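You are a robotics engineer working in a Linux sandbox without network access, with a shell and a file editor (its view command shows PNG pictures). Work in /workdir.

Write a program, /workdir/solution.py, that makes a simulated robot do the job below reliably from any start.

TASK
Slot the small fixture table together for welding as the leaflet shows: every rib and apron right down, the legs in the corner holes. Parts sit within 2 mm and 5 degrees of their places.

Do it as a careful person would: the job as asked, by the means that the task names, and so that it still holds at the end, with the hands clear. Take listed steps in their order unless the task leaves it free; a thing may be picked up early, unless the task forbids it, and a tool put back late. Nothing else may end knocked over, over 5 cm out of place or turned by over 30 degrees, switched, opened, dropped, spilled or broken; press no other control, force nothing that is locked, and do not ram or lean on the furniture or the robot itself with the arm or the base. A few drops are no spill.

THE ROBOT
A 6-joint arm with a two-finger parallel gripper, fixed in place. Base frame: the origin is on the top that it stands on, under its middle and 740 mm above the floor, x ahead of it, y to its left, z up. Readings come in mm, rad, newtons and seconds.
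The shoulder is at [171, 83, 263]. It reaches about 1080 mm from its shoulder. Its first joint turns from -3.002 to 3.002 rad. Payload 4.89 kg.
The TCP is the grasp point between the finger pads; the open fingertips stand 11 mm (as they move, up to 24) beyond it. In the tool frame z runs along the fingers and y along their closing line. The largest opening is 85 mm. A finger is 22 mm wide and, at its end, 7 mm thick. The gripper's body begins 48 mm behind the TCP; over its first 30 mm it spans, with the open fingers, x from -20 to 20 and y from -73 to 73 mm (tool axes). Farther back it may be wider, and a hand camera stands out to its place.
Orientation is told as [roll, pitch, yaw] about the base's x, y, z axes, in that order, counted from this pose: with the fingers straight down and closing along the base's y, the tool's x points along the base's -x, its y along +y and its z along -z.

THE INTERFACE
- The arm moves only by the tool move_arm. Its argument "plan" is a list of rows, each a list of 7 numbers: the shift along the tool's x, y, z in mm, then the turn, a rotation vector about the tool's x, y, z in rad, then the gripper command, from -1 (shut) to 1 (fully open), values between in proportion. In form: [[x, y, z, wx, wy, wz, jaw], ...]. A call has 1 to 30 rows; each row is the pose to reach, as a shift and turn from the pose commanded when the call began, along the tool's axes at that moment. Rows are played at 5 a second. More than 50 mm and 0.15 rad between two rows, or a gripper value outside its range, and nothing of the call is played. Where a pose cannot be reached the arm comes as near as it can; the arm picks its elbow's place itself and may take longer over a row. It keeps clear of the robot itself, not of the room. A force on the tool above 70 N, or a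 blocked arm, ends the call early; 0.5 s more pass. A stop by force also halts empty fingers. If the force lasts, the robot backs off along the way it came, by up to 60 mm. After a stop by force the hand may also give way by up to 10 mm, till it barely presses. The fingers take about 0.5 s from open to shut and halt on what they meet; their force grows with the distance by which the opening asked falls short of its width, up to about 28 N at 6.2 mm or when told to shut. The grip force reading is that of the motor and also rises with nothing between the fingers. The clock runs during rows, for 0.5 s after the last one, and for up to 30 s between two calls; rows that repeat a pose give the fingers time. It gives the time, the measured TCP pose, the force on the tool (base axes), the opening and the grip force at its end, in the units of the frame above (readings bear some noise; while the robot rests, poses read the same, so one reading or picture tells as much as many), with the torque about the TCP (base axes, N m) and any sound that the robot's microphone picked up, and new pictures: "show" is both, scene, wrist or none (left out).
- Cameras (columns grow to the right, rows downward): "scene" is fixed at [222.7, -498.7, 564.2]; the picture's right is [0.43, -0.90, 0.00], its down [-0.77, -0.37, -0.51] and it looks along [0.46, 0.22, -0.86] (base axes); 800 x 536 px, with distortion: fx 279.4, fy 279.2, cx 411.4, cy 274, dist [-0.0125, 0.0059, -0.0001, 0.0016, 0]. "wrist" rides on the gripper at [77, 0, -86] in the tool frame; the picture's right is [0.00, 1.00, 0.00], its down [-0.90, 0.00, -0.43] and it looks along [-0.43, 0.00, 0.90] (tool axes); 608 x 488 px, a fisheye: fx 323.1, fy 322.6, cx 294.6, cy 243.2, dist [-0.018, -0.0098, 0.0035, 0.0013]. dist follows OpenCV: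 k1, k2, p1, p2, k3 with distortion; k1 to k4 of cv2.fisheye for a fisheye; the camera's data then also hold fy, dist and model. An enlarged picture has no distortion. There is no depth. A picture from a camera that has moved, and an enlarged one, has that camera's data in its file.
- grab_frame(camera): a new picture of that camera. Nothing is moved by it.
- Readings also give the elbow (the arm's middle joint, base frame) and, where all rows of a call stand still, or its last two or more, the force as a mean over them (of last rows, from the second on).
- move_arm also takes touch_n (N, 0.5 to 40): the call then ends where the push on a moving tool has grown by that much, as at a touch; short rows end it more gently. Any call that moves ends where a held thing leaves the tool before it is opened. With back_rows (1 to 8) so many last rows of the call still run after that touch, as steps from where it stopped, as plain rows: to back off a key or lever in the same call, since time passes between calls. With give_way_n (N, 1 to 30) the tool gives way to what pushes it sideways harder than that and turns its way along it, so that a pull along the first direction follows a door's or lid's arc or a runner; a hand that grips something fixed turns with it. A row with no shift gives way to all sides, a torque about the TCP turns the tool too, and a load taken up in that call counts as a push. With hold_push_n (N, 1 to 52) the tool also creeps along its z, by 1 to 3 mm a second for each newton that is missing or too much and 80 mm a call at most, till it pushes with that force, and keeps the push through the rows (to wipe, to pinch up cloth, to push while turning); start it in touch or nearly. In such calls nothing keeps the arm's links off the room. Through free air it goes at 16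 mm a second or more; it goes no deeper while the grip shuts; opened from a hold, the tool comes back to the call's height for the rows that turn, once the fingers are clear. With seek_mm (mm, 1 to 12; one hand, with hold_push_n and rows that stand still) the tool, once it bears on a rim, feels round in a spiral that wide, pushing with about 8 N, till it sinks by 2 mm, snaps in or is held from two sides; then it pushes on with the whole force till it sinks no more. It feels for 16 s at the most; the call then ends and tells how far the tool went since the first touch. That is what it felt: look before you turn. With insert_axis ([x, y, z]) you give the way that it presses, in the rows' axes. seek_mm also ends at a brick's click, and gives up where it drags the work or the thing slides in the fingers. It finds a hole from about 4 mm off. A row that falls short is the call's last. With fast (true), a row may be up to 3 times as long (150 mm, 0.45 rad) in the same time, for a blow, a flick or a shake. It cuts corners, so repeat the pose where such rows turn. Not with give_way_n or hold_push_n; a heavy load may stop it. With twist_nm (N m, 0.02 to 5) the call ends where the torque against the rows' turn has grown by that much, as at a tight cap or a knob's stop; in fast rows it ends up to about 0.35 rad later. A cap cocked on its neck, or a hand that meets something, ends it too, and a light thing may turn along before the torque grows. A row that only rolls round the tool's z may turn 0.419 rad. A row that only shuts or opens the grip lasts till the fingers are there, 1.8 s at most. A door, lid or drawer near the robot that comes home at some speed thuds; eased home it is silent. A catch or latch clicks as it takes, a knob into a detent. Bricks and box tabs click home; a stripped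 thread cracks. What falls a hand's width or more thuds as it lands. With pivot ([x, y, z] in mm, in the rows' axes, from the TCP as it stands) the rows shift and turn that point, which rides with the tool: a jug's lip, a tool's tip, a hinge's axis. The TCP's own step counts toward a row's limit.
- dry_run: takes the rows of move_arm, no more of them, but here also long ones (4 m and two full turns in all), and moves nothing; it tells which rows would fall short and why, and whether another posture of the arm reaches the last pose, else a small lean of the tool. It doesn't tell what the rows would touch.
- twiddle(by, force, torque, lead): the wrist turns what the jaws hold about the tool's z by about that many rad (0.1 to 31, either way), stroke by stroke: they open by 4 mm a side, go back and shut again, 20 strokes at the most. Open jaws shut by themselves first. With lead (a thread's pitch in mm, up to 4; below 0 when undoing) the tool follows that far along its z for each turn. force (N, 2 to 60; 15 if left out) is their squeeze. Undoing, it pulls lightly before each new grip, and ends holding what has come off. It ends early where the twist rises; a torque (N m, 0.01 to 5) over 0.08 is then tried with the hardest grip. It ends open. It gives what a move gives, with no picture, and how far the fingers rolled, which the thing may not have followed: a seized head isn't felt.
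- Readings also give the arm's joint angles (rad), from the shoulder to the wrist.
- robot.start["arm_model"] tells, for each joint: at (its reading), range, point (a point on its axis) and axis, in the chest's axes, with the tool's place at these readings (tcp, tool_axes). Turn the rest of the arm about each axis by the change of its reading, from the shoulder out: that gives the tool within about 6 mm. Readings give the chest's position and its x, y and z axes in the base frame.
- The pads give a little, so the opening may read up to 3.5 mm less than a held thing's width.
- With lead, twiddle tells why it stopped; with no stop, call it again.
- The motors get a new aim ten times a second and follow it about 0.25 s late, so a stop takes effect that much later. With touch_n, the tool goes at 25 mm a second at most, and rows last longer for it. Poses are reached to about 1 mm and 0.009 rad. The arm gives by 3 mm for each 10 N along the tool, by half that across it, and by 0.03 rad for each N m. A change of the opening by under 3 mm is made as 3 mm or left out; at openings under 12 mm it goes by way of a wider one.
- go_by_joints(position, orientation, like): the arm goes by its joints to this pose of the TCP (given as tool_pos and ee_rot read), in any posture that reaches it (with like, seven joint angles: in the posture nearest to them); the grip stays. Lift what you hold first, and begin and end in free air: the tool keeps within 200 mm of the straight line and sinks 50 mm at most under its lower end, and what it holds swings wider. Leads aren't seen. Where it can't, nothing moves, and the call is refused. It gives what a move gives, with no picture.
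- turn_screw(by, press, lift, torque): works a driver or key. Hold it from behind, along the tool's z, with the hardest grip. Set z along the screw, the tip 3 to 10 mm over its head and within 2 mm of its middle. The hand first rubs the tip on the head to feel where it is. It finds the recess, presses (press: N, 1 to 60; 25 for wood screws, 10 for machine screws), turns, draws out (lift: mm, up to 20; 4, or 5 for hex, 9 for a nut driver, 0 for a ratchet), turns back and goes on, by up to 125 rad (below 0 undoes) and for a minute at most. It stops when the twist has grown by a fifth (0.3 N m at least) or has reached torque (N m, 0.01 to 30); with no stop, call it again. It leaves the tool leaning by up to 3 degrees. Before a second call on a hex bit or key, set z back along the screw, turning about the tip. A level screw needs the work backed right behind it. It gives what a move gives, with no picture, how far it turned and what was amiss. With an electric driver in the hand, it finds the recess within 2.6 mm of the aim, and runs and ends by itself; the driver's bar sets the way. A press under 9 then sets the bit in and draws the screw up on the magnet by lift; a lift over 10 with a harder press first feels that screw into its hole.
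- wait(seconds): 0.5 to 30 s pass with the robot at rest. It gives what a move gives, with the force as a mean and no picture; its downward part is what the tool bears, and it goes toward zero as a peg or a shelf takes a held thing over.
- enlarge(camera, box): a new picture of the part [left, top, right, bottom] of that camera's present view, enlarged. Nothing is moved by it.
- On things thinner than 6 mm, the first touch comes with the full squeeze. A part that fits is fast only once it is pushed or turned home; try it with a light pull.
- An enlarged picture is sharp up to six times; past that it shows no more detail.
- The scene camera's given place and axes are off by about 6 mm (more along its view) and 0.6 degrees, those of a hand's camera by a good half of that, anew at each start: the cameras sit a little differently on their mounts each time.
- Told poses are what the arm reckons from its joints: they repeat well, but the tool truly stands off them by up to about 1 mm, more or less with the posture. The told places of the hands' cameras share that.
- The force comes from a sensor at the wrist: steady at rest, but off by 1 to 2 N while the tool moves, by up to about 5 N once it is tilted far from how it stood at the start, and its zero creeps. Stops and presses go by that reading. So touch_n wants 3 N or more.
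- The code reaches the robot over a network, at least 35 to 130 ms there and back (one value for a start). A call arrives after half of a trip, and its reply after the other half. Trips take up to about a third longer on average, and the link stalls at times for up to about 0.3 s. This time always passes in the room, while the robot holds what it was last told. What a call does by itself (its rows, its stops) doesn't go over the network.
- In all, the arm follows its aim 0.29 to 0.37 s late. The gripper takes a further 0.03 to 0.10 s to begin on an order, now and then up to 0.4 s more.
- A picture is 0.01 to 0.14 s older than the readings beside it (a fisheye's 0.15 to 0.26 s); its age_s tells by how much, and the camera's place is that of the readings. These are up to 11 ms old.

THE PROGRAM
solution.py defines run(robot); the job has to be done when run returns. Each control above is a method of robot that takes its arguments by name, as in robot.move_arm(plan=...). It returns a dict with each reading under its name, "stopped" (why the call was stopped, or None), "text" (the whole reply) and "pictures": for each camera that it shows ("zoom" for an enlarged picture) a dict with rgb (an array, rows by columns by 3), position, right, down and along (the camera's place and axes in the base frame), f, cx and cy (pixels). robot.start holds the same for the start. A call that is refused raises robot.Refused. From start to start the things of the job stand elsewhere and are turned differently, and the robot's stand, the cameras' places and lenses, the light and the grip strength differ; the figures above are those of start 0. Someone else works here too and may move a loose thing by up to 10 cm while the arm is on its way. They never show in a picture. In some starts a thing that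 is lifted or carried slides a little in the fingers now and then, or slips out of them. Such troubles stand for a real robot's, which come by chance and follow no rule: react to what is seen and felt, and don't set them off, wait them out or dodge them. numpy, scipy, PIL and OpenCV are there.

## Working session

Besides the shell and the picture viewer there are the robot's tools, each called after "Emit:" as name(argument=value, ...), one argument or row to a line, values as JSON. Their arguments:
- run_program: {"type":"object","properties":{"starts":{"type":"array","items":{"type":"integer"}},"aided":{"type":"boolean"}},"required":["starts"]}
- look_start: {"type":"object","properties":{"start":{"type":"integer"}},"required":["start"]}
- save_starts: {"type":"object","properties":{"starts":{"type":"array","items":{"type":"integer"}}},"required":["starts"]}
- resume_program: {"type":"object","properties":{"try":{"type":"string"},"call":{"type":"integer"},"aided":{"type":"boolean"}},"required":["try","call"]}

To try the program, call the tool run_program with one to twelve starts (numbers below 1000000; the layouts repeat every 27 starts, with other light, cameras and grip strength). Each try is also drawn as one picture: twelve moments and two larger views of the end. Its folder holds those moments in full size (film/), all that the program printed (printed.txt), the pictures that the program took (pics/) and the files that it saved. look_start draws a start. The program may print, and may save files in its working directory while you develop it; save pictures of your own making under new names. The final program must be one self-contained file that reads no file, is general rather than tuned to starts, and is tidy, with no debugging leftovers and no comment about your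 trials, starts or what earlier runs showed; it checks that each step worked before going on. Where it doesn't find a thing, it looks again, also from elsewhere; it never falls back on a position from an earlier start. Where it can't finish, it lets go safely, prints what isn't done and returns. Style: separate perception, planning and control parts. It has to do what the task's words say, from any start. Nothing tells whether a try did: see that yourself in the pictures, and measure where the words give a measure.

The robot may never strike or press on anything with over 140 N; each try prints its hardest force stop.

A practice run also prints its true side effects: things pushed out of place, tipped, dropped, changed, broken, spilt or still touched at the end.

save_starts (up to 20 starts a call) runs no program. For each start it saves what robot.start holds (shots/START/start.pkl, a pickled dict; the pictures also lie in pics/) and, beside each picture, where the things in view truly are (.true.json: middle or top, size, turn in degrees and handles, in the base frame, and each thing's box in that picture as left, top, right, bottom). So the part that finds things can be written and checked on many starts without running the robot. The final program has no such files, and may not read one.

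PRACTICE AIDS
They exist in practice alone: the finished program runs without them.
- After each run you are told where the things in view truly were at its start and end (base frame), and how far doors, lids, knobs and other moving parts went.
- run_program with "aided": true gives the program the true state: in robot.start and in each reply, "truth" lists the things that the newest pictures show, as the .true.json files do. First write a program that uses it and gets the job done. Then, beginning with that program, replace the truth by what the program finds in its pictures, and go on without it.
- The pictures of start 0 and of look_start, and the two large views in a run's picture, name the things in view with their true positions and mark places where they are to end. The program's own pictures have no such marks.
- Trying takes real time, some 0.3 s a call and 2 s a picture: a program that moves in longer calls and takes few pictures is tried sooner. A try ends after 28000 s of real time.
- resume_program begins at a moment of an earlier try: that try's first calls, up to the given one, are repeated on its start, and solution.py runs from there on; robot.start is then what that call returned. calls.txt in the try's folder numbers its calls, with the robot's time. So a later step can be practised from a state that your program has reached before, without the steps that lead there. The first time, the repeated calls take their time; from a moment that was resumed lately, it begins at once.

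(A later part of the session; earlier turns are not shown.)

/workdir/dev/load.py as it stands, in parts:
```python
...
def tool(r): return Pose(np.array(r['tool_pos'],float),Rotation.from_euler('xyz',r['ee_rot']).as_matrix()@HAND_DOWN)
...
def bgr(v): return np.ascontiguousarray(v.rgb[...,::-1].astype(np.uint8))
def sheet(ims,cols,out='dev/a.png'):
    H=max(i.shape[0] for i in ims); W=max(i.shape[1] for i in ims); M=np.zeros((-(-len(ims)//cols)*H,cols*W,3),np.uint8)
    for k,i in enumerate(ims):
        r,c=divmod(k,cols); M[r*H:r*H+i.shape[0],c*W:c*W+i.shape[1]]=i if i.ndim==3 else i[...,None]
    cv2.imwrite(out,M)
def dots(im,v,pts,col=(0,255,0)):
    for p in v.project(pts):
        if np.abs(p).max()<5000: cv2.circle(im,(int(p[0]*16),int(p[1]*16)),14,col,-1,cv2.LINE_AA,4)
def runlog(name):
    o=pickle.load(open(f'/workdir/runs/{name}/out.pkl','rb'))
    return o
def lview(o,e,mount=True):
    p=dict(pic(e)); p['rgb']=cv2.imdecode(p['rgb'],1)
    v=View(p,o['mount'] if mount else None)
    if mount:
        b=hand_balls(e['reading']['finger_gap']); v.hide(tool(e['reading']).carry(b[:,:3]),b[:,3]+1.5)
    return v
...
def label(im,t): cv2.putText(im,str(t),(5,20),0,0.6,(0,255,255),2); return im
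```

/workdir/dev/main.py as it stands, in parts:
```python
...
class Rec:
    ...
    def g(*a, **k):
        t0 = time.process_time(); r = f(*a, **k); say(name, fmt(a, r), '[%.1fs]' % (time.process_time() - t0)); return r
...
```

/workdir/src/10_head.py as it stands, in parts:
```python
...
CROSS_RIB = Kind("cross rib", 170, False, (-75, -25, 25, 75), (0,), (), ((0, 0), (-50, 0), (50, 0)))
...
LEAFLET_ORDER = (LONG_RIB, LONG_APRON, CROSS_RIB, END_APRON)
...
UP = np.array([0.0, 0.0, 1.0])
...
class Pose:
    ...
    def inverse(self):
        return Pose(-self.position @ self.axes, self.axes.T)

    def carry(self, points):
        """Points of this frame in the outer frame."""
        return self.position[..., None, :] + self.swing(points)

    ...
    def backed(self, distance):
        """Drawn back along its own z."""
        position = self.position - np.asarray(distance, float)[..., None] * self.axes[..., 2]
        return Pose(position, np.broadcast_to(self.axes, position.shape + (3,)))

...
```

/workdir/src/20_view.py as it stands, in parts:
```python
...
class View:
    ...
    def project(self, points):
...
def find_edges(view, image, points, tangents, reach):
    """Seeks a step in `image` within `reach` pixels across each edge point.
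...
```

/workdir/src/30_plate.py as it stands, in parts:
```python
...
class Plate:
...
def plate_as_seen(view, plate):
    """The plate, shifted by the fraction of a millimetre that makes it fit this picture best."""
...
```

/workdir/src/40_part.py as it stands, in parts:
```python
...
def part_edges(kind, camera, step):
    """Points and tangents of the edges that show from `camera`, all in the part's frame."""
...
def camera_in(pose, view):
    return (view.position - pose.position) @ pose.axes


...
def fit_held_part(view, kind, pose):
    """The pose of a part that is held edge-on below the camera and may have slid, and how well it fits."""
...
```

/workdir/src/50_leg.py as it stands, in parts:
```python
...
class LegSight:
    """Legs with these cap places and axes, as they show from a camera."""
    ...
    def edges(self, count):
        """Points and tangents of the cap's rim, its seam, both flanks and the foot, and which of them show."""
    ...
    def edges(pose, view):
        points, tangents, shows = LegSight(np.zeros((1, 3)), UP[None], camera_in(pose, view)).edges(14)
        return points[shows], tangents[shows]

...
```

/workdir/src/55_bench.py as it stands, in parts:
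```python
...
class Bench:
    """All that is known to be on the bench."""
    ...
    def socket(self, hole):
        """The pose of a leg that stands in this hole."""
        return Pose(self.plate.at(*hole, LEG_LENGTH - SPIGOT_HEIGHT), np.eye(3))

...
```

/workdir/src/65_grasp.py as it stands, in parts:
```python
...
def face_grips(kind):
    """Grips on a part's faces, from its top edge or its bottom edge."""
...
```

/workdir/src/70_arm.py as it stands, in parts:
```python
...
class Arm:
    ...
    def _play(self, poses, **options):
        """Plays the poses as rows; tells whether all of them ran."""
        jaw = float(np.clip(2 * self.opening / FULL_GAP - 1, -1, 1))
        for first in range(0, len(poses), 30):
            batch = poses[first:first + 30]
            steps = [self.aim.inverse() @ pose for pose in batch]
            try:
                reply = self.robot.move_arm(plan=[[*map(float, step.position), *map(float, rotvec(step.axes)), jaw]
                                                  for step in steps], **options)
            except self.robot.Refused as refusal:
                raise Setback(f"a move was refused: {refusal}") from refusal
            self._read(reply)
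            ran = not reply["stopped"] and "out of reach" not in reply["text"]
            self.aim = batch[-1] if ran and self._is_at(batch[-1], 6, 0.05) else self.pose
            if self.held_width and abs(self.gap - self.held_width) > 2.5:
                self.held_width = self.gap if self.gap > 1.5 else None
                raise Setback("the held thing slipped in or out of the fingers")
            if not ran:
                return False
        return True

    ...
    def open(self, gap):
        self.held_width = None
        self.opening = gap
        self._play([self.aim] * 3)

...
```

View /workdir/runs/012_start30/film.png

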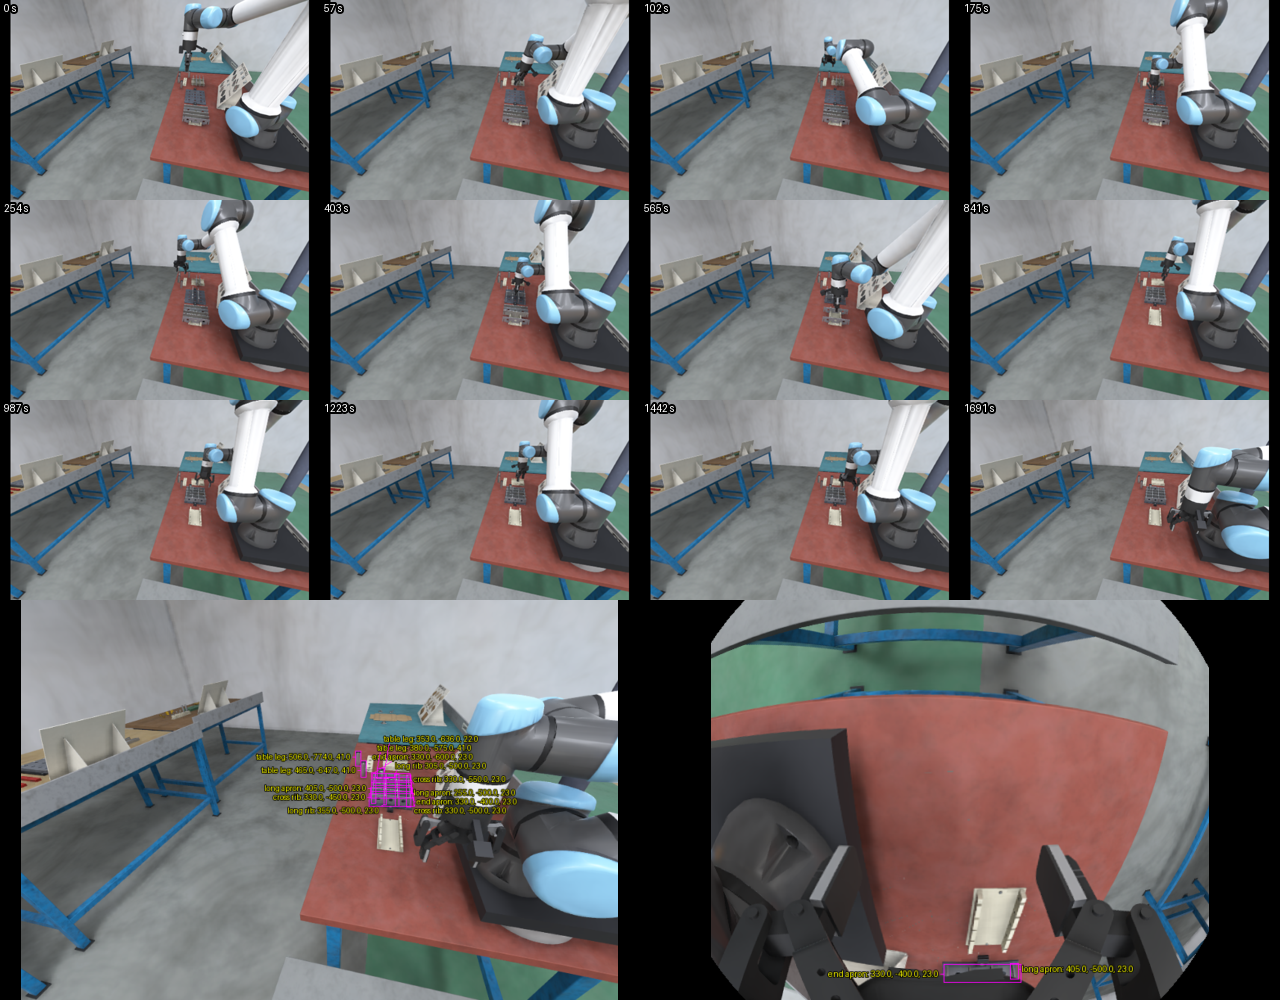

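```bash
cd /workdir; cat >> dev/load.py <<'E'
def calls(o,a,b,txt=False):
    for e in o['log'][a-1:b]:
        r=e['reading']; kw={k:v for k,v in e['kw'].items() if k not in('plan','insert_axis','camera')}
        print(e['n'],'%.0f'%r['time_s'],e['call'][:4],len(e['kw'].get('plan',[])),kw or '',e['tag'].split('/')[-1],np.round(r['tool_pos'],1),np.round(r['ee_rot'],3),'F',np.round(r['wrist_force'],1),'g',r['finger_gap'],(e.get('stopped') or '')[:50],np.round(r['joint angles'],2) if txt else '',e['text'][:txt] if txt else '')
def at(o,n): return lview(o,o['log'][n-1])
E
python - <<'E'
exec(open('dev/load.py').read())
o=runlog('012_start30'); calls(o,157,163); calls(o,181,186); calls(o,204,207); calls(o,610,616,400)
ims=[label(bgr(at(o,n)),n) for n in (56,158,227,314,367,369)]; sheet(ims,3)
E
```

```text
157 379 move 21  slot_in [ 326.4 -499.6  104.9] [ 0.004 -0.075  0.002] F [ 0.5  0.5 -2.2] g 3.9   
158 379 enla 0 {'box': [175, 0, 415, 320]} slot_in [ 326.4 -499.6  104.9] [ 0.004 -0.075  0.002] F [ 0.5  0.5 -2.2] g 3.9   
159 380 move 3  slot_in [ 326.8 -500.9   84.9] [ 0.002 -0.075  0.002] F [ 0.5  0.7 -1.7] g 3.9   
160 384 move 26 {'touch_n': 7} lower [ 327.1 -500.5   60.1] [ 0.002 -0.077  0.002] F [ 0.2  0.4 -2.4] g 3.9 stopped in row 16: the force on the tool changed b  
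161 403 move 4 {'hold_push_n': 11, 'seek_mm': 2} lower [ 327.1 -499.4   40.5] [-0.012 -0.059 -0.017] F [-2.6 -0.8  7.5] g 3.9   
162 405 move 3  release [ 327.1 -499.5   40.5] [-0.01  -0.059 -0.017] F [ 0.1  0.5 -0.1] g 16.8   
163 407 move 6  release [ 325.4 -497.2   81.5] [-0.011 -0.059 -0.026] F [-0.2  0.2 -0.4] g 16.8   
181 453 enla 0 {'box': [175, 0, 415, 320]} slot_in [ 329.1 -548.4  105.8] [-0.005 -0.077  0.007] F [-0.6  0.5 -1.4] g 3.9   
182 454 move 3  slot_in [ 329.3 -548.8   85.6] [-0.005 -0.077 -0.002] F [ 0.1  0.6 -1.5] g 3.9   
183 455 move 2  slot_in [ 327.8 -551.    84.5] [-0.005 -0.077 -0.002] F [ 0.3  0.9 -2.1] g 3.9   
184 459 move 26 {'touch_n': 7} lower [ 327.7 -550.5   59.1] [-0.005 -0.077 -0.002] F [ 0.   0.2 -1.4] g 3.9 stopped in row 16: the force on the tool changed b  
185 467 move 4 {'hold_push_n': 11, 'seek_mm': 2} lower [ 327.6 -549.1   40.2] [-0.016 -0.077  0.   ] F [0.2 0.1 1.4] g 3.9 stopped in row 4: it sank and bears again, or is h  
186 468 move 3  release [ 327.6 -549.1   40.1] [-0.016 -0.077  0.   ] F [0.1 0.3 0.2] g 16.8   
204 513 enla 0 {'box': [175, 0, 415, 320]} slot_in [ 325.4 -449.4  103.8] [ 0.002 -0.078  0.   ] F [ 0.1  0.4 -1.6] g 3.9   
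205 514 move 3  slot_in [ 326.  -450.2   84.1] [ 0.002 -0.078  0.   ] F [ 0.2  0.  -1.6] g 3.9   
206 518 move 26 {'touch_n': 7} lower [ 325.8 -449.9   58.5] [ 0.002 -0.078  0.   ] F [ 0.9 -0.3 -1.7] g 3.9 stopped in row 15: the force on the tool changed b  
207 534 move 4 {'hold_push_n': 11, 'seek_mm': 2} lower [ 327.4 -449.1   39.3] [-0.011 -0.067 -0.002] F [-0.3 -0.3 -0.7] g 3.9 stopped in row 4: it sank and bears again, or is h  
610 1557 move 21  look_from [ 350.6 -386.9  231.9] [ 0.    -0.042 -0.005] F [ 0.  -0.2  0.5] g 85.0  [-1.23  0.07  0.    2.08  2.16  1.53 -1.22] time_s: 1557.1
tool_pos: [350.6, -386.9, 231.9]
ee_rot: [0.0, -0.042, -0.005]
wrist_force: [0.0, -0.2, 0.5]
mean force: [0.07, -0.35, 0.59]
torque: [0.03, 0.01, 0.01]
finger_gap: 85.0
finger_force: 0.1
joint angles: [-1.227, 0.072, 0.0, 2.079, 2.164, 1.532, -1.222]
elbow: [76.8, -26.9, 687.0]
joints allow a turn about the tool's z of: [4.189, -1.745]
chest position: [-0.0, 0.1, 263.1]
chest axes: 
611 1557 enla 0 {'box': [185, 130, 405, 350]} look_from [ 350.6 -386.9  231.9] [ 0.    -0.042 -0.005] F [ 0.  -0.2  0.5] g 85.0  [-1.23  0.07  0.    2.08  2.16  1.53 -1.22] 2.53 times; it has an f, cx and cy of its own
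612 1565 move 30  look_from [ 324.7 -341.5  224.5] [-0.005 -0.063 -0.049] F [ 0.4 -0.3  0.7] g 85.0  [-1.26 -0.05  0.    2.23  2.21  1.52 -1.21] time_s: 1565.4
tool_pos: [324.7, -341.5, 224.5]
ee_rot: [-0.005, -0.063, -0.049]
wrist_force: [0.4, -0.3, 0.7]
torque: [0.06, 0.09, 0.01]
finger_gap: 85.0
finger_force: 0.2
joint angles: [-1.26, -0.052, 0.0, 2.232, 2.208, 1.515, -1.211]
elbow: [60.1, 23.0, 687.0]
joints allow a turn about the tool's z of: [4.189, -1.745]
chest position: [-0.0, 0.1, 263.1]
chest axes: [[1.0, 0.0, 0.0], [0.0, 1.0, 0
613 1572 move 30  look_from [ 267.7 -242.3  208.3] [-0.021 -0.101 -0.175] F [-0.7 -0.2  0.5] g 85.0  [-1.37 -0.4   0.    2.54  2.2   1.48 -1.19] time_s: 1572.1
tool_pos: [267.7, -242.3, 208.3]
ee_rot: [-0.021, -0.101, -0.175]
wrist_force: [-0.7, -0.2, 0.5]
torque: [0.03, -0.08, 0.0]
finger_gap: 85.0
finger_force: 0.1
joint angles: [-1.368, -0.398, 0.0, 2.538, 2.197, 1.484, -1.192]
elbow: [34.0, 163.2, 655.0]
joints allow a turn about the tool's z of: [4.189, -1.745]
chest position: [-0.0, 0.1, 263.1]
chest axes: [[1.0, 0.0, 0.0], [0.0, 1.0
614 1577 move 30  look_from [ 220.1 -159.4  195.9] [-0.005 -0.135 -0.435] F [0.2 0.1 1.2] g 85.0  [-1.59 -0.93  0.    2.73  1.86  1.45 -1.15] time_s: 1577.0
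tool_pos: [220.1, -159.4, 195.9]
ee_rot: [-0.005, -0.135, -0.435]
wrist_force: [0.2, 0.1, 1.2]
torque: [-0.02, 0.06, 0.01]
finger_gap: 85.0
finger_force: 0.1
joint angles: [-1.59, -0.927, 0.0, 2.726, 1.859, 1.45, -1.152]
elbow: [74.0, 339.9, 518.1]
out of reach, approached as far as the arm can: row 21 (row 21: the arm would meet the robot's body; short by 3.0 mm and 0.017 rad)
join
615 1578 move 14 {'touch_n': 15} let_go [ 220.1 -159.4  197.5] [-0.005 -0.135 -0.435] F [0.1 0.1 0.3] g 85.0  [-1.59 -0.93  0.    2.72  1.85  1.45 -1.15] time_s: 1578.3
tool_pos: [220.1, -159.4, 197.5]
ee_rot: [-0.005, -0.135, -0.435]
wrist_force: [0.1, 0.1, 0.3]
torque: [0.0, 0.05, 0.0]
finger_gap: 85.0
finger_force: 0.1
joint angles: [-1.59, -0.929, 0.0, 2.721, 1.854, 1.45, -1.152]
elbow: [73.2, 339.9, 518.0]
out of reach, approached as far as the arm can: row 3 (row 3: the arm would meet the robot's body; short by 4.0 mm and 0.0 rad)
joints allo
616 1585 move 30  look_from [ 392.  -614.2  259.4] [ 0.197  0.347 -3.133] F [-0.8  0.4  0.2] g 85.0  [-1.37  0.41  0.    1.68  2.37  1.28  1.84] time_s: 1585.2
tool_pos: [392.0, -614.2, 259.4]
ee_rot: [0.197, 0.347, -3.133]
wrist_force: [-0.8, 0.4, 0.2]
torque: [-0.04, -0.07, 0.0]
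finger_gap: 85.0
finger_force: 0.0
joint angles: [-1.372, 0.412, 0.0, 1.684, 2.367, 1.276, 1.836]
elbow: [100.2, -165.1, 652.1]
joints allow a turn about the tool's z of: [1.222, -4.887]
chest position: [-0.0, 0.1, 263.1]
chest axes: [[1.0, 0.0, 0.0], [0.0, 1.0, 
```

View /workdir/dev/a.png

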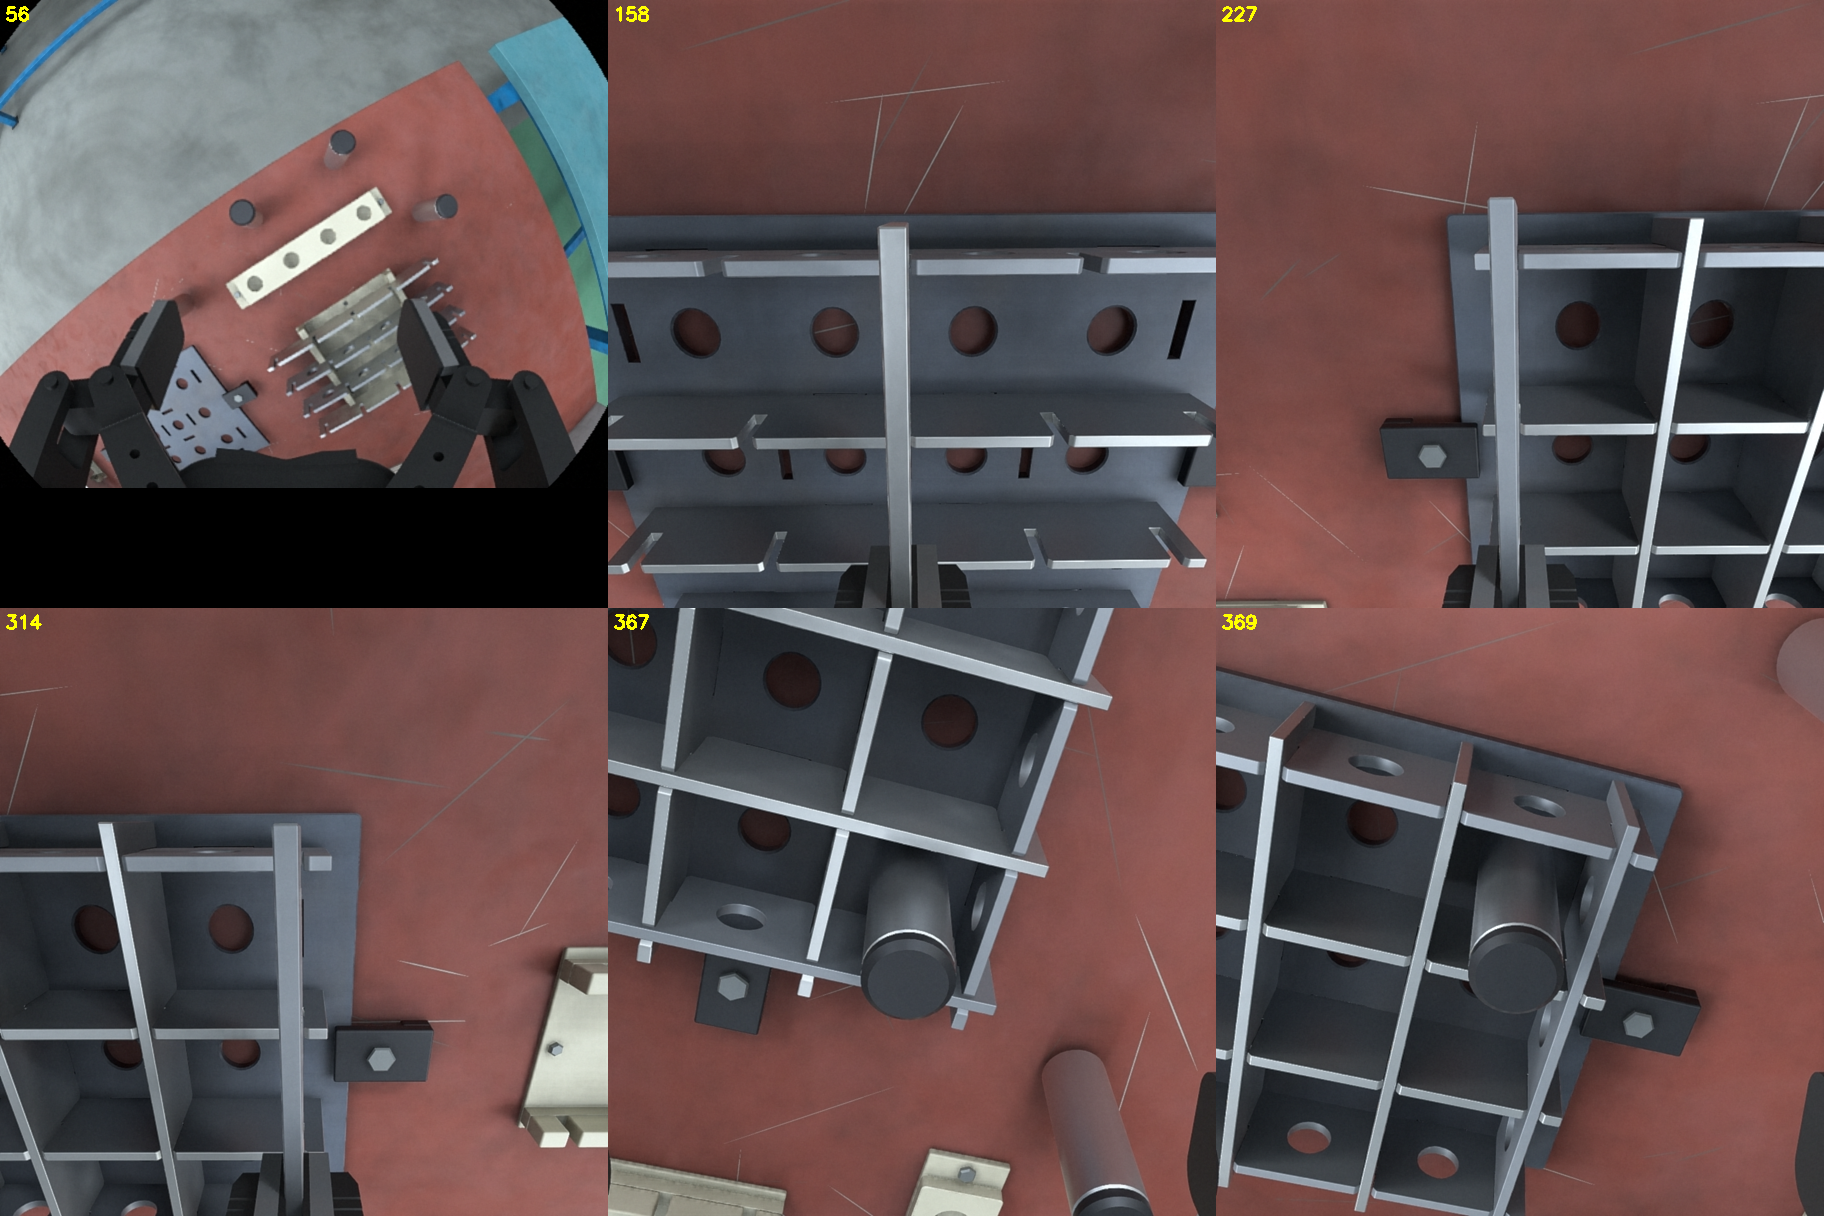

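```bash
cd /workdir; cat > dev/t30.py <<'E'
exec(open('dev/load.py').read())
K={k.name:k for k in LEAFLET_ORDER}
o=runlog('012_start30'); P=Plate(*o['plate']); print(o['mount'])
for e in o['log']:
    if e['tag'].endswith('slot_in') and e['call']=='enlarge':
        v=lview(o,e); print(e['n'],'plate shift',plate_as_seen(v,P).centre-P.centre)
    if e['tag'].endswith('lower'): calls(o,e['n'],e['n'])
ims=[]
for n in (158,227):
    v=at(o,n); h=tool(o['log'][n-1]['reading']); g=next(g for g in face_grips(CROSS_RIB) if g.cost==0)
    held=g.hand.inverse()
    for dz in (0,):
        pose,sh=fit_held_part(v,CROSS_RIB,h@held); print(sh,(h.inverse()@pose).position-held.position)
        im=cv2.resize(bgr(v),None,fx=1,fy=1); p,t=part_edges(CROSS_RIB,camera_in(pose,v),3); dots(im,v,pose.carry(p)); im[v.hidden]//=2; ims.append(cv2.resize(im[150:,200:400],None,fx=2,fy=2))
sheet(ims,2)
E
python dev/t30.py
```

```text
[ 2.7867 -1.3643  2.5464 -0.002  -0.0033  0.0065]
69 plate shift [ 0.1126 -0.0224  0.    ]
72 179 move 8 {'touch_n': 7} lower [ 354.8 -504.1   40.5] [ 0.002  0.171 -1.566] F [ 0.8  0.4 -1.8] g 3.9 stopped in row 8: the force on the tool changed by  
92 plate shift [ 0.3785 -0.3364  0.    ]
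94 232 move 8 {'touch_n': 7} lower [ 305.3 -504.    40.1] [-0.002  0.168 -1.572] F [ 0.6  0.8 -2. ] g 3.9 stopped in row 8: the force on the tool changed by  
113 plate shift [ 0.1902 -0.3545  0.    ]
115 278 move 8 {'touch_n': 7} lower [ 405.2 -504.5   40.2] [ 0.003  0.176 -1.571] F [ 0.7  0.2 -2. ] g 3.9 stopped in row 8: the force on the tool changed by  
136 plate shift [ 0.0493 -0.1608  0.    ]
139 334 move 8 {'touch_n': 7} lower [ 255.4 -502.8   40.7] [-0.002  0.164 -1.569] F [ 0.6  0.4 -1.8] g 3.9 stopped in row 8: the force on the tool changed by  
158 plate shift [-0.1848  0.0119  0.    ]
160 384 move 26 {'touch_n': 7} lower [ 327.1 -500.5   60.1] [ 0.002 -0.077  0.002] F [ 0.2  0.4 -2.4] g 3.9 stopped in row 16: the force on the tool changed b  
161 403 move 4 {'hold_push_n': 11, 'seek_mm': 2} lower [ 327.1 -499.4   40.5] [-0.012 -0.059 -0.017] F [-2.6 -0.8  7.5] g 3.9   
181 plate shift [-0.0452 -0.0802  0.    ]
184 459 move 26 {'touch_n': 7} lower [ 327.7 -550.5   59.1] [-0.005 -0.077 -0.002] F [ 0.   0.2 -1.4] g 3.9 stopped in row 16: the force on the tool changed b  
185 467 move 4 {'hold_push_n': 11, 'seek_mm': 2} lower [ 327.6 -549.1   40.2] [-0.016 -0.077  0.   ] F [0.2 0.1 1.4] g 3.9 stopped in row 4: it sank and bears again, or is h  
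204 plate shift [-0.097   0.2151  0.    ]
206 518 move 26 {'touch_n': 7} lower [ 325.8 -449.9   58.5] [ 0.002 -0.078  0.   ] F [ 0.9 -0.3 -1.7] g 3.9 stopped in row 15: the force on the tool changed b  
207 534 move 4 {'hold_push_n': 11, 'seek_mm': 2} lower [ 327.4 -449.1   39.3] [-0.011 -0.067 -0.002] F [-0.3 -0.3 -0.7] g 3.9 stopped in row 4: it sank and bears again, or is h  
227 plate shift [-0.2156  0.1263  0.    ]
292 plate shift [-0.3284  0.0548  0.    ]
294 771 move 26 {'touch_n': 7} lower [ 326.  -599.7   48.8] [ 0.004 -0.079 -0.002] F [-0.5  0.4 -1.2] g 3.9 stopped in row 25: the force on the tool changed b  
314 plate shift [0.0119 0.2174 0.    ]
316 826 move 26 {'touch_n': 7} lower [ 328.  -399.9   49.1] [-0.002 -0.079  0.004] F [-1.1  0.1 -0.8] g 3.9 stopped in row 24: the force on the tool changed b  
361 938 move 30 {'touch_n': 6} lower [ 378.1 -569.5   84.5] [ 0.002 -0.526 -1.309] F [-0.2  0.3 -2.8] g 25.0   
362 940 move 7 {'touch_n': 6} lower [ 378.2 -569.6   81.7] [ 0.002 -0.524 -1.309] F [-0.6  0.9 -2.9] g 25.0 stopped in row 6: the force on the tool changed by  
530 1335 move 30 {'touch_n': 6} lower [ 376.9 -568.   141. ] [ 0.002 -0.515 -1.312] F [-1.2  0.  -3. ] g 24.6 stopped in row 7: the force on the tool changed by  
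531 1352 move 4 {'hold_push_n': 10, 'seek_mm': 4} lower [ 376.4 -568.2  140.5] [-0.003 -0.508 -1.309] F [-1.4 -0.5  3.8] g 24.6   
0.9487179487179487 [-0.4448  0.8691  0.0386]
0.9512195121951219 [ 3.211   1.0156 -0.2534]
```

View /workdir/dev/a.png

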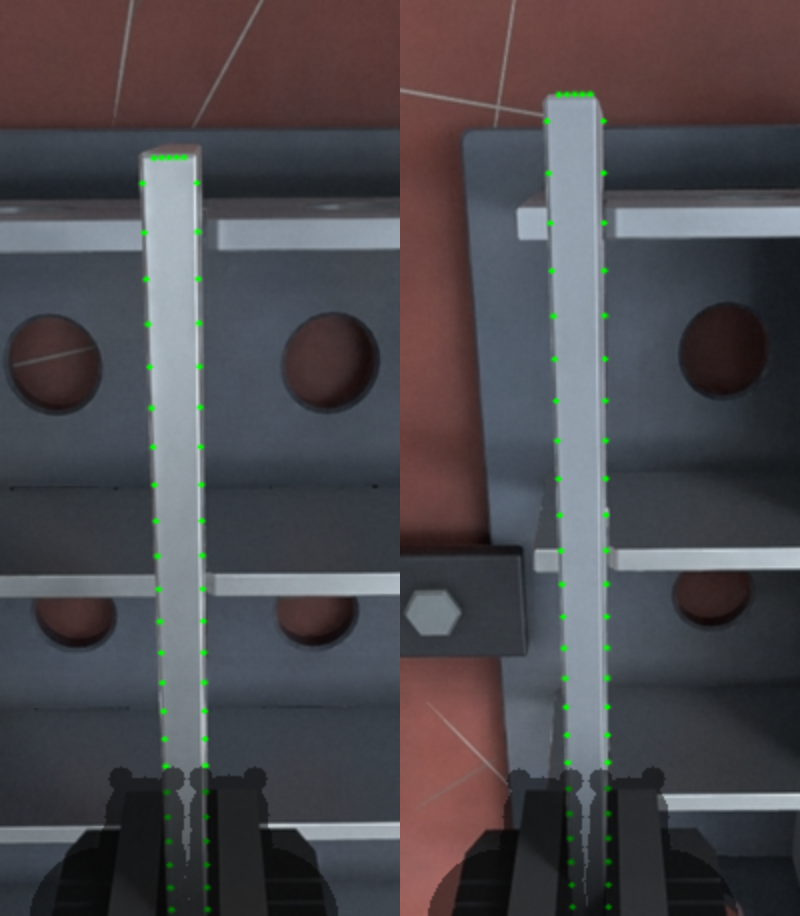

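```bash
cd /workdir; python - <<'E'
exec(open('dev/load.py').read())
o=runlog('012_start30'); calls(o,219,230)
for n in (158,181,204,220,227,292,314):
    e=o['log'][n-1]; h=tool(e['reading'])
    t=min(e['truth'],key=lambda t:np.linalg.norm(np.array(t['centre'])-h.position)); print(n,h.position,{k:v for k,v in t.items() if k in('name','centre','yaw','tilt','size','top')})
E
```

```text
219 565 move 21  take_part [ 337.2 -137.6  131.2] [ 0.001 -0.076 -3.138] F [ 0.2 -0.3  1. ] g 17.2   
220 565 enla 0 {'box': [175, 0, 415, 320]} take_part [ 337.2 -137.6  131.2] [ 0.001 -0.076 -3.138] F [ 0.2 -0.3  1. ] g 17.2   
221 567 move 2  reach_for [ 337.3 -137.6  131.1] [ 0.004 -0.086  3.136] F [ 0.1 -0.4  0.9] g 17.2   
222 572 move 26 {'touch_n': 5} reach_for [ 330.  -137.8   51.7] [ 0.004 -0.086  3.136] F [-0.2  0.   0.9] g 17.2   
223 574 move 4  take_part [ 330.2 -137.6   52.8] [ 0.002 -0.079  3.138] F [-1.1  0.6  3.8] g 3.9   
224 576 move 5  take_part [ 329.9 -137.4   76.5] [ 0.003 -0.084  3.138] F [-0.2  0.  -1.7] g 3.9   
225 583 move 30  slot_in [ 327.4 -528.5  126.2] [ 0.027 -0.045 -0.531] F [-0.1  0.1 -1.7] g 3.9   
226 586 move 11  slot_in [ 326.6 -599.4  113.5] [-0.003 -0.075 -0.002] F [ 0.2  0.  -1.4] g 3.9   
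227 586 enla 0 {'box': [175, 0, 415, 320]} slot_in [ 326.6 -599.4  113.5] [-0.003 -0.075 -0.002] F [ 0.2  0.  -1.4] g 3.9   
228 590 move 30 {'touch_n': 5} let_go [ 327.  -599.7   68.5] [-0.001 -0.075 -0.002] F [-0.5  0.3 -0.8] g 3.9 stopped in row 18: the force on the tool changed b  
229 591 move 3  let_go [ 327.  -599.7   68.5] [-0.001 -0.075 -0.002] F [-0.1  0.4  0.4] g 16.0   
230 595 move 14 {'touch_n': 15} let_go [ 323.6 -599.6  113.1] [-0.001 -0.075 -0.002] F [0.  0.4 0.5] g 16.0   
158 [ 326.4 -499.6  104.9] {'name': 'cross rib', 'centre': [330.0, -500.0, 87.0], 'size': [170.0, 4.0, 46.0], 'yaw': -180.0, 'tilt': 0}
181 [ 329.1 -548.4  105.8] {'name': 'cross rib', 'centre': [331.0, -549.0, 89.0], 'size': [170.0, 4.0, 46.0], 'yaw': -180.0, 'tilt': 0}
204 [ 325.4 -449.4  103.8] {'name': 'cross rib', 'centre': [329.0, -449.0, 87.0], 'size': [170.0, 4.0, 46.0], 'yaw': -180.0, 'tilt': 0}
220 [ 337.2 -137.6  131.2] {'name': 'end apron', 'centre': [330.0, -138.0, 27.0], 'size': [170.0, 4.0, 46.0], 'yaw': 180.0, 'tilt': 0}
227 [ 326.6 -599.4  113.5] {'name': 'end apron', 'centre': [327.0, -600.0, 88.0], 'size': [170.0, 4.0, 46.0], 'yaw': 0.0, 'tilt': 1}
292 [ 326.3 -599.3  112.4] {'name': 'end apron', 'centre': [330.0, -599.0, 87.0], 'size': [170.0, 4.0, 46.0], 'yaw': 0.0, 'tilt': 1}
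314 [ 328.3 -399.8  113. ] {'name': 'end apron', 'centre': [330.0, -400.0, 88.0], 'size': [170.0, 4.0, 46.0], 'yaw': -180.0, 'tilt': 1}
```

```bash
cd /workdir; python - <<'E'
exec(open('dev/load.py').read())
import re
o=runlog('012_start30')
for e in o['log'][612:]:
    m=re.search(r'out of reach.*',e['text'])
    if m: print(e['n'],len(e['kw']['plan']),e['reading']['tool_pos'],e['reading']['joint angles'],m.group(0)[47:150])
for f in sorted(glob.glob('runs/01*/out.pkl')):
    o=pickle.load(open(f,'rb')); L=[e for e in o['log'][:600] if 'joint angles' in e and 'out of reach' not in e['text']]
    q=np.array([e['joint angles'] for e in L]); i=q[:,1].argmin(); print(f[5:16],'q2min',q[i],L[i]['tool_pos'],'q3max',q[:,3].max())
E
```

```text
614 30 [220.1, -159.4, 195.9] [-1.59, -0.927, 0.0, 2.726, 1.859, 1.45, -1.152]  row 21 (row 21: the arm would meet the robot's body; short by 3.0 mm and 0.017 rad)
615 14 [220.1, -159.4, 197.5] [-1.59, -0.929, 0.0, 2.721, 1.854, 1.45, -1.152]  row 3 (row 3: the arm would meet the robot's body; short by 4.0 mm and 0.0 rad)
623 21 [235.9, -101.5, 201.7] [-1.197, -0.901, 0.0, 2.697, 1.836, 1.6, 0.651]  row 3 (row 3: the arm would meet the robot's body; short by 5.0 mm and 0.087 rad)
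631 24 [248.0, -47.2, 202.4] [-0.944, -0.941, 0.0, 2.697, 1.782, 1.609, 0.754]  row 5 (row 5: the arm would meet the robot's body; short by 2.0 mm and 0.052 rad)
637 21 [264.2, -2.1, 202.4] [-0.667, -0.855, 0.0, 2.681, 1.84, 1.609, 1.337]  row 14 (row 14: the arm would meet the robot's body; short by 7.0 mm and 0.14 rad)
638 14 [264.2, -2.2, 203.3] [-0.667, -0.857, 0.0, 2.679, 1.836, 1.609, 1.339]  row 3 (row 3: the arm would meet the robot's body; short by 5.0 mm and 0.0 rad)
645 24 [247.8, 50.4, 203.0] [-0.421, -0.923, 0.0, 2.691, 1.789, 1.616, 0.747]  row 6 (row 6: the arm would meet the robot's body; short by 5.0 mm and 0.122 rad)
653 21 [242.1, 96.6, 201.6] [-0.171, -0.843, 0.0, 2.679, 1.845, 1.602, 1.347]  row 13 (row 13: the arm would meet the robot's body; short by 4.0 mm and 0.07 rad)
654 14 [241.9, 96.6, 203.6] [-0.171, -0.845, 0.0, 2.674, 1.838, 1.602, 1.349]  row 3 (row 3: the arm would meet the robot's body; short by 4.0 mm and 0.0 rad)
655 30 [241.9, 96.6, 203.6] [-0.171, -0.845, 0.0, 2.674, 1.838, 1.602, 1.349]  row 2 (row 2: the arm would meet the robot's body; short by 12.0 mm and 0.087 rad)
656 14 [241.9, 96.6, 203.6] [-0.171, -0.845, 0.0, 2.674, 1.838, 1.602, 1.349]  row 2 (row 2: the arm would meet the robot's body; short by 3.0 mm and 0.0 rad)
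657 30 [241.9, 96.6, 203.6] [-0.171, -0.845, 0.0, 2.674, 1.838, 1.602, 1.349]  row 2 (row 2: the arm would meet the robot's body; short by 12.0 mm and 0.087 rad)
658 14 [241.9, 96.6, 203.6] [-0.171, -0.845, 0.0, 2.674, 1.838, 1.602, 1.349]  row 2 (row 2: the arm would meet the robot's body; short by 3.0 mm and 0.0 rad)
659 3 [241.9, 96.6, 203.6] [-0.171, -0.845, 0.0, 2.674, 1.838, 1.602, 1.349]  row 1 (row 1: the arm would meet the robot's body; short by 23.0 mm and 0.0 rad)
010_start29 q2min [-1.274 -0.815  0.     2.548  1.765  1.127  1.642] [341.3, -106.9, 275.4] q3max 2.658
010_start30 q2min [-1.379 -0.614  0.     2.515  2.004  1.14   1.815] [338.1, -198.7, 275.3] q3max 2.615
010_start32 q2min [-1.335 -0.719  0.     2.538  1.888  1.138  1.735] [339.5, -154.2, 274.9] q3max 2.637
010_start34 q2min [-1.337 -0.723  0.     2.536  1.881  1.133  1.733] [339.9, -152.9, 275.6] q3max 2.653
010_start36 q2min [-1.372 -0.613  0.     2.515  2.009  1.147  1.826] [338.5, -198.1, 275.0] q3max 2.615
010_start37 q2min [-1.372 -0.609  0.     2.513  2.007  1.143  1.82 ] [338.9, -198.2, 274.7] q3max 2.611
010_start43 q2min [-1.283 -0.82   0.     2.55   1.763  1.133  1.642] [338.9, -108.6, 274.8] q3max 2.672
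010_start44 q2min [-1.285 -0.824  0.     2.548  1.749  1.133  1.632] [338.1, -106.7, 275.4] q3max 2.663
010_start46 q2min [-1.593 -0.648  0.     2.52   1.969  1.14   1.792] [290.0, -243.3, 275.7] q3max 2.623
010_start47 q2min [-1.278 -0.82   0.     2.548  1.758  1.129  1.641] [339.9, -105.8, 275.4] q3max 2.662
012_start30 q2min [-1.862 -0.688  0.     2.531  1.929  1.138  1.77 ] [220.8, -284.3, 275.3] q3max 2.723
```

```bash
cd /workdir; python - <<'E'
exec(open('dev/load.py').read())
o=runlog('010_start29'); print(collections.Counter(e['tag'] for e in o['log'] if e['pictures'] and e['call']!='move_arm'))
o=runlog('012_start30'); B=Bench(Plate(*o['plate'])); S=B.socket((-75,-50)); print(S.position)
ims=[]
for n in (367,369,380,382,537,539):
    v=at(o,n); im=bgr(v); p,t,sh=LegSight(S.position[None],UP[None],v.position).edges(14)
    px,nr,h=find_edges(v,v.rgb,p[0],t[0],3); off=((px-v.project(p[0]))*nr).sum(1)
    print(n,[ '%.1f/%.0f'%(np.median(off[i*14:i*14+14]),np.median(h[i*14:i*14+14])) for i in range(5)])
    dots(im,v,p[sh]); c=v.project(S.backed(25).position).astype(int); ims.append(cv2.resize(im[max(c[1]-130,0):c[1]+130,max(c[0]-100,0):c[0]+100],None,fx=2,fy=2))
sheet(ims,3)
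E
```

```text
Counter({'pre': 9, 'hover': 9, 'after': 9, 'leg': 8, 'survey': 5, 'cal': 4, 'legpre': 4, 'leghover': 4, 'legafter': 4, 'final': 3, 'rack': 2, 'first': 1, 'scene': 1})
[ 378.8866 -574.4054   82.    ]
367 ['-0.8/24', '-0.2/164', '-0.8/49', '-0.3/21', '-0.4/6']
369 ['0.3/19', '-1.0/107', '-0.1/25', '0.3/64', '-0.7/45']
380 ['-1.0/48', '-0.1/112', '-0.8/57', '-0.6/15', '-0.3/7']
382 ['-0.9/39', '-0.1/93', '-1.2/37', '-0.8/26', '-0.0/11']
537 ['1.0/3', '-1.1/173', '-1.1/56', '-0.8/18', '-0.7/3']
539 ['-0.2/1', '-1.5/99', '-0.7/51', '-0.6/12', '0.1/2']
```

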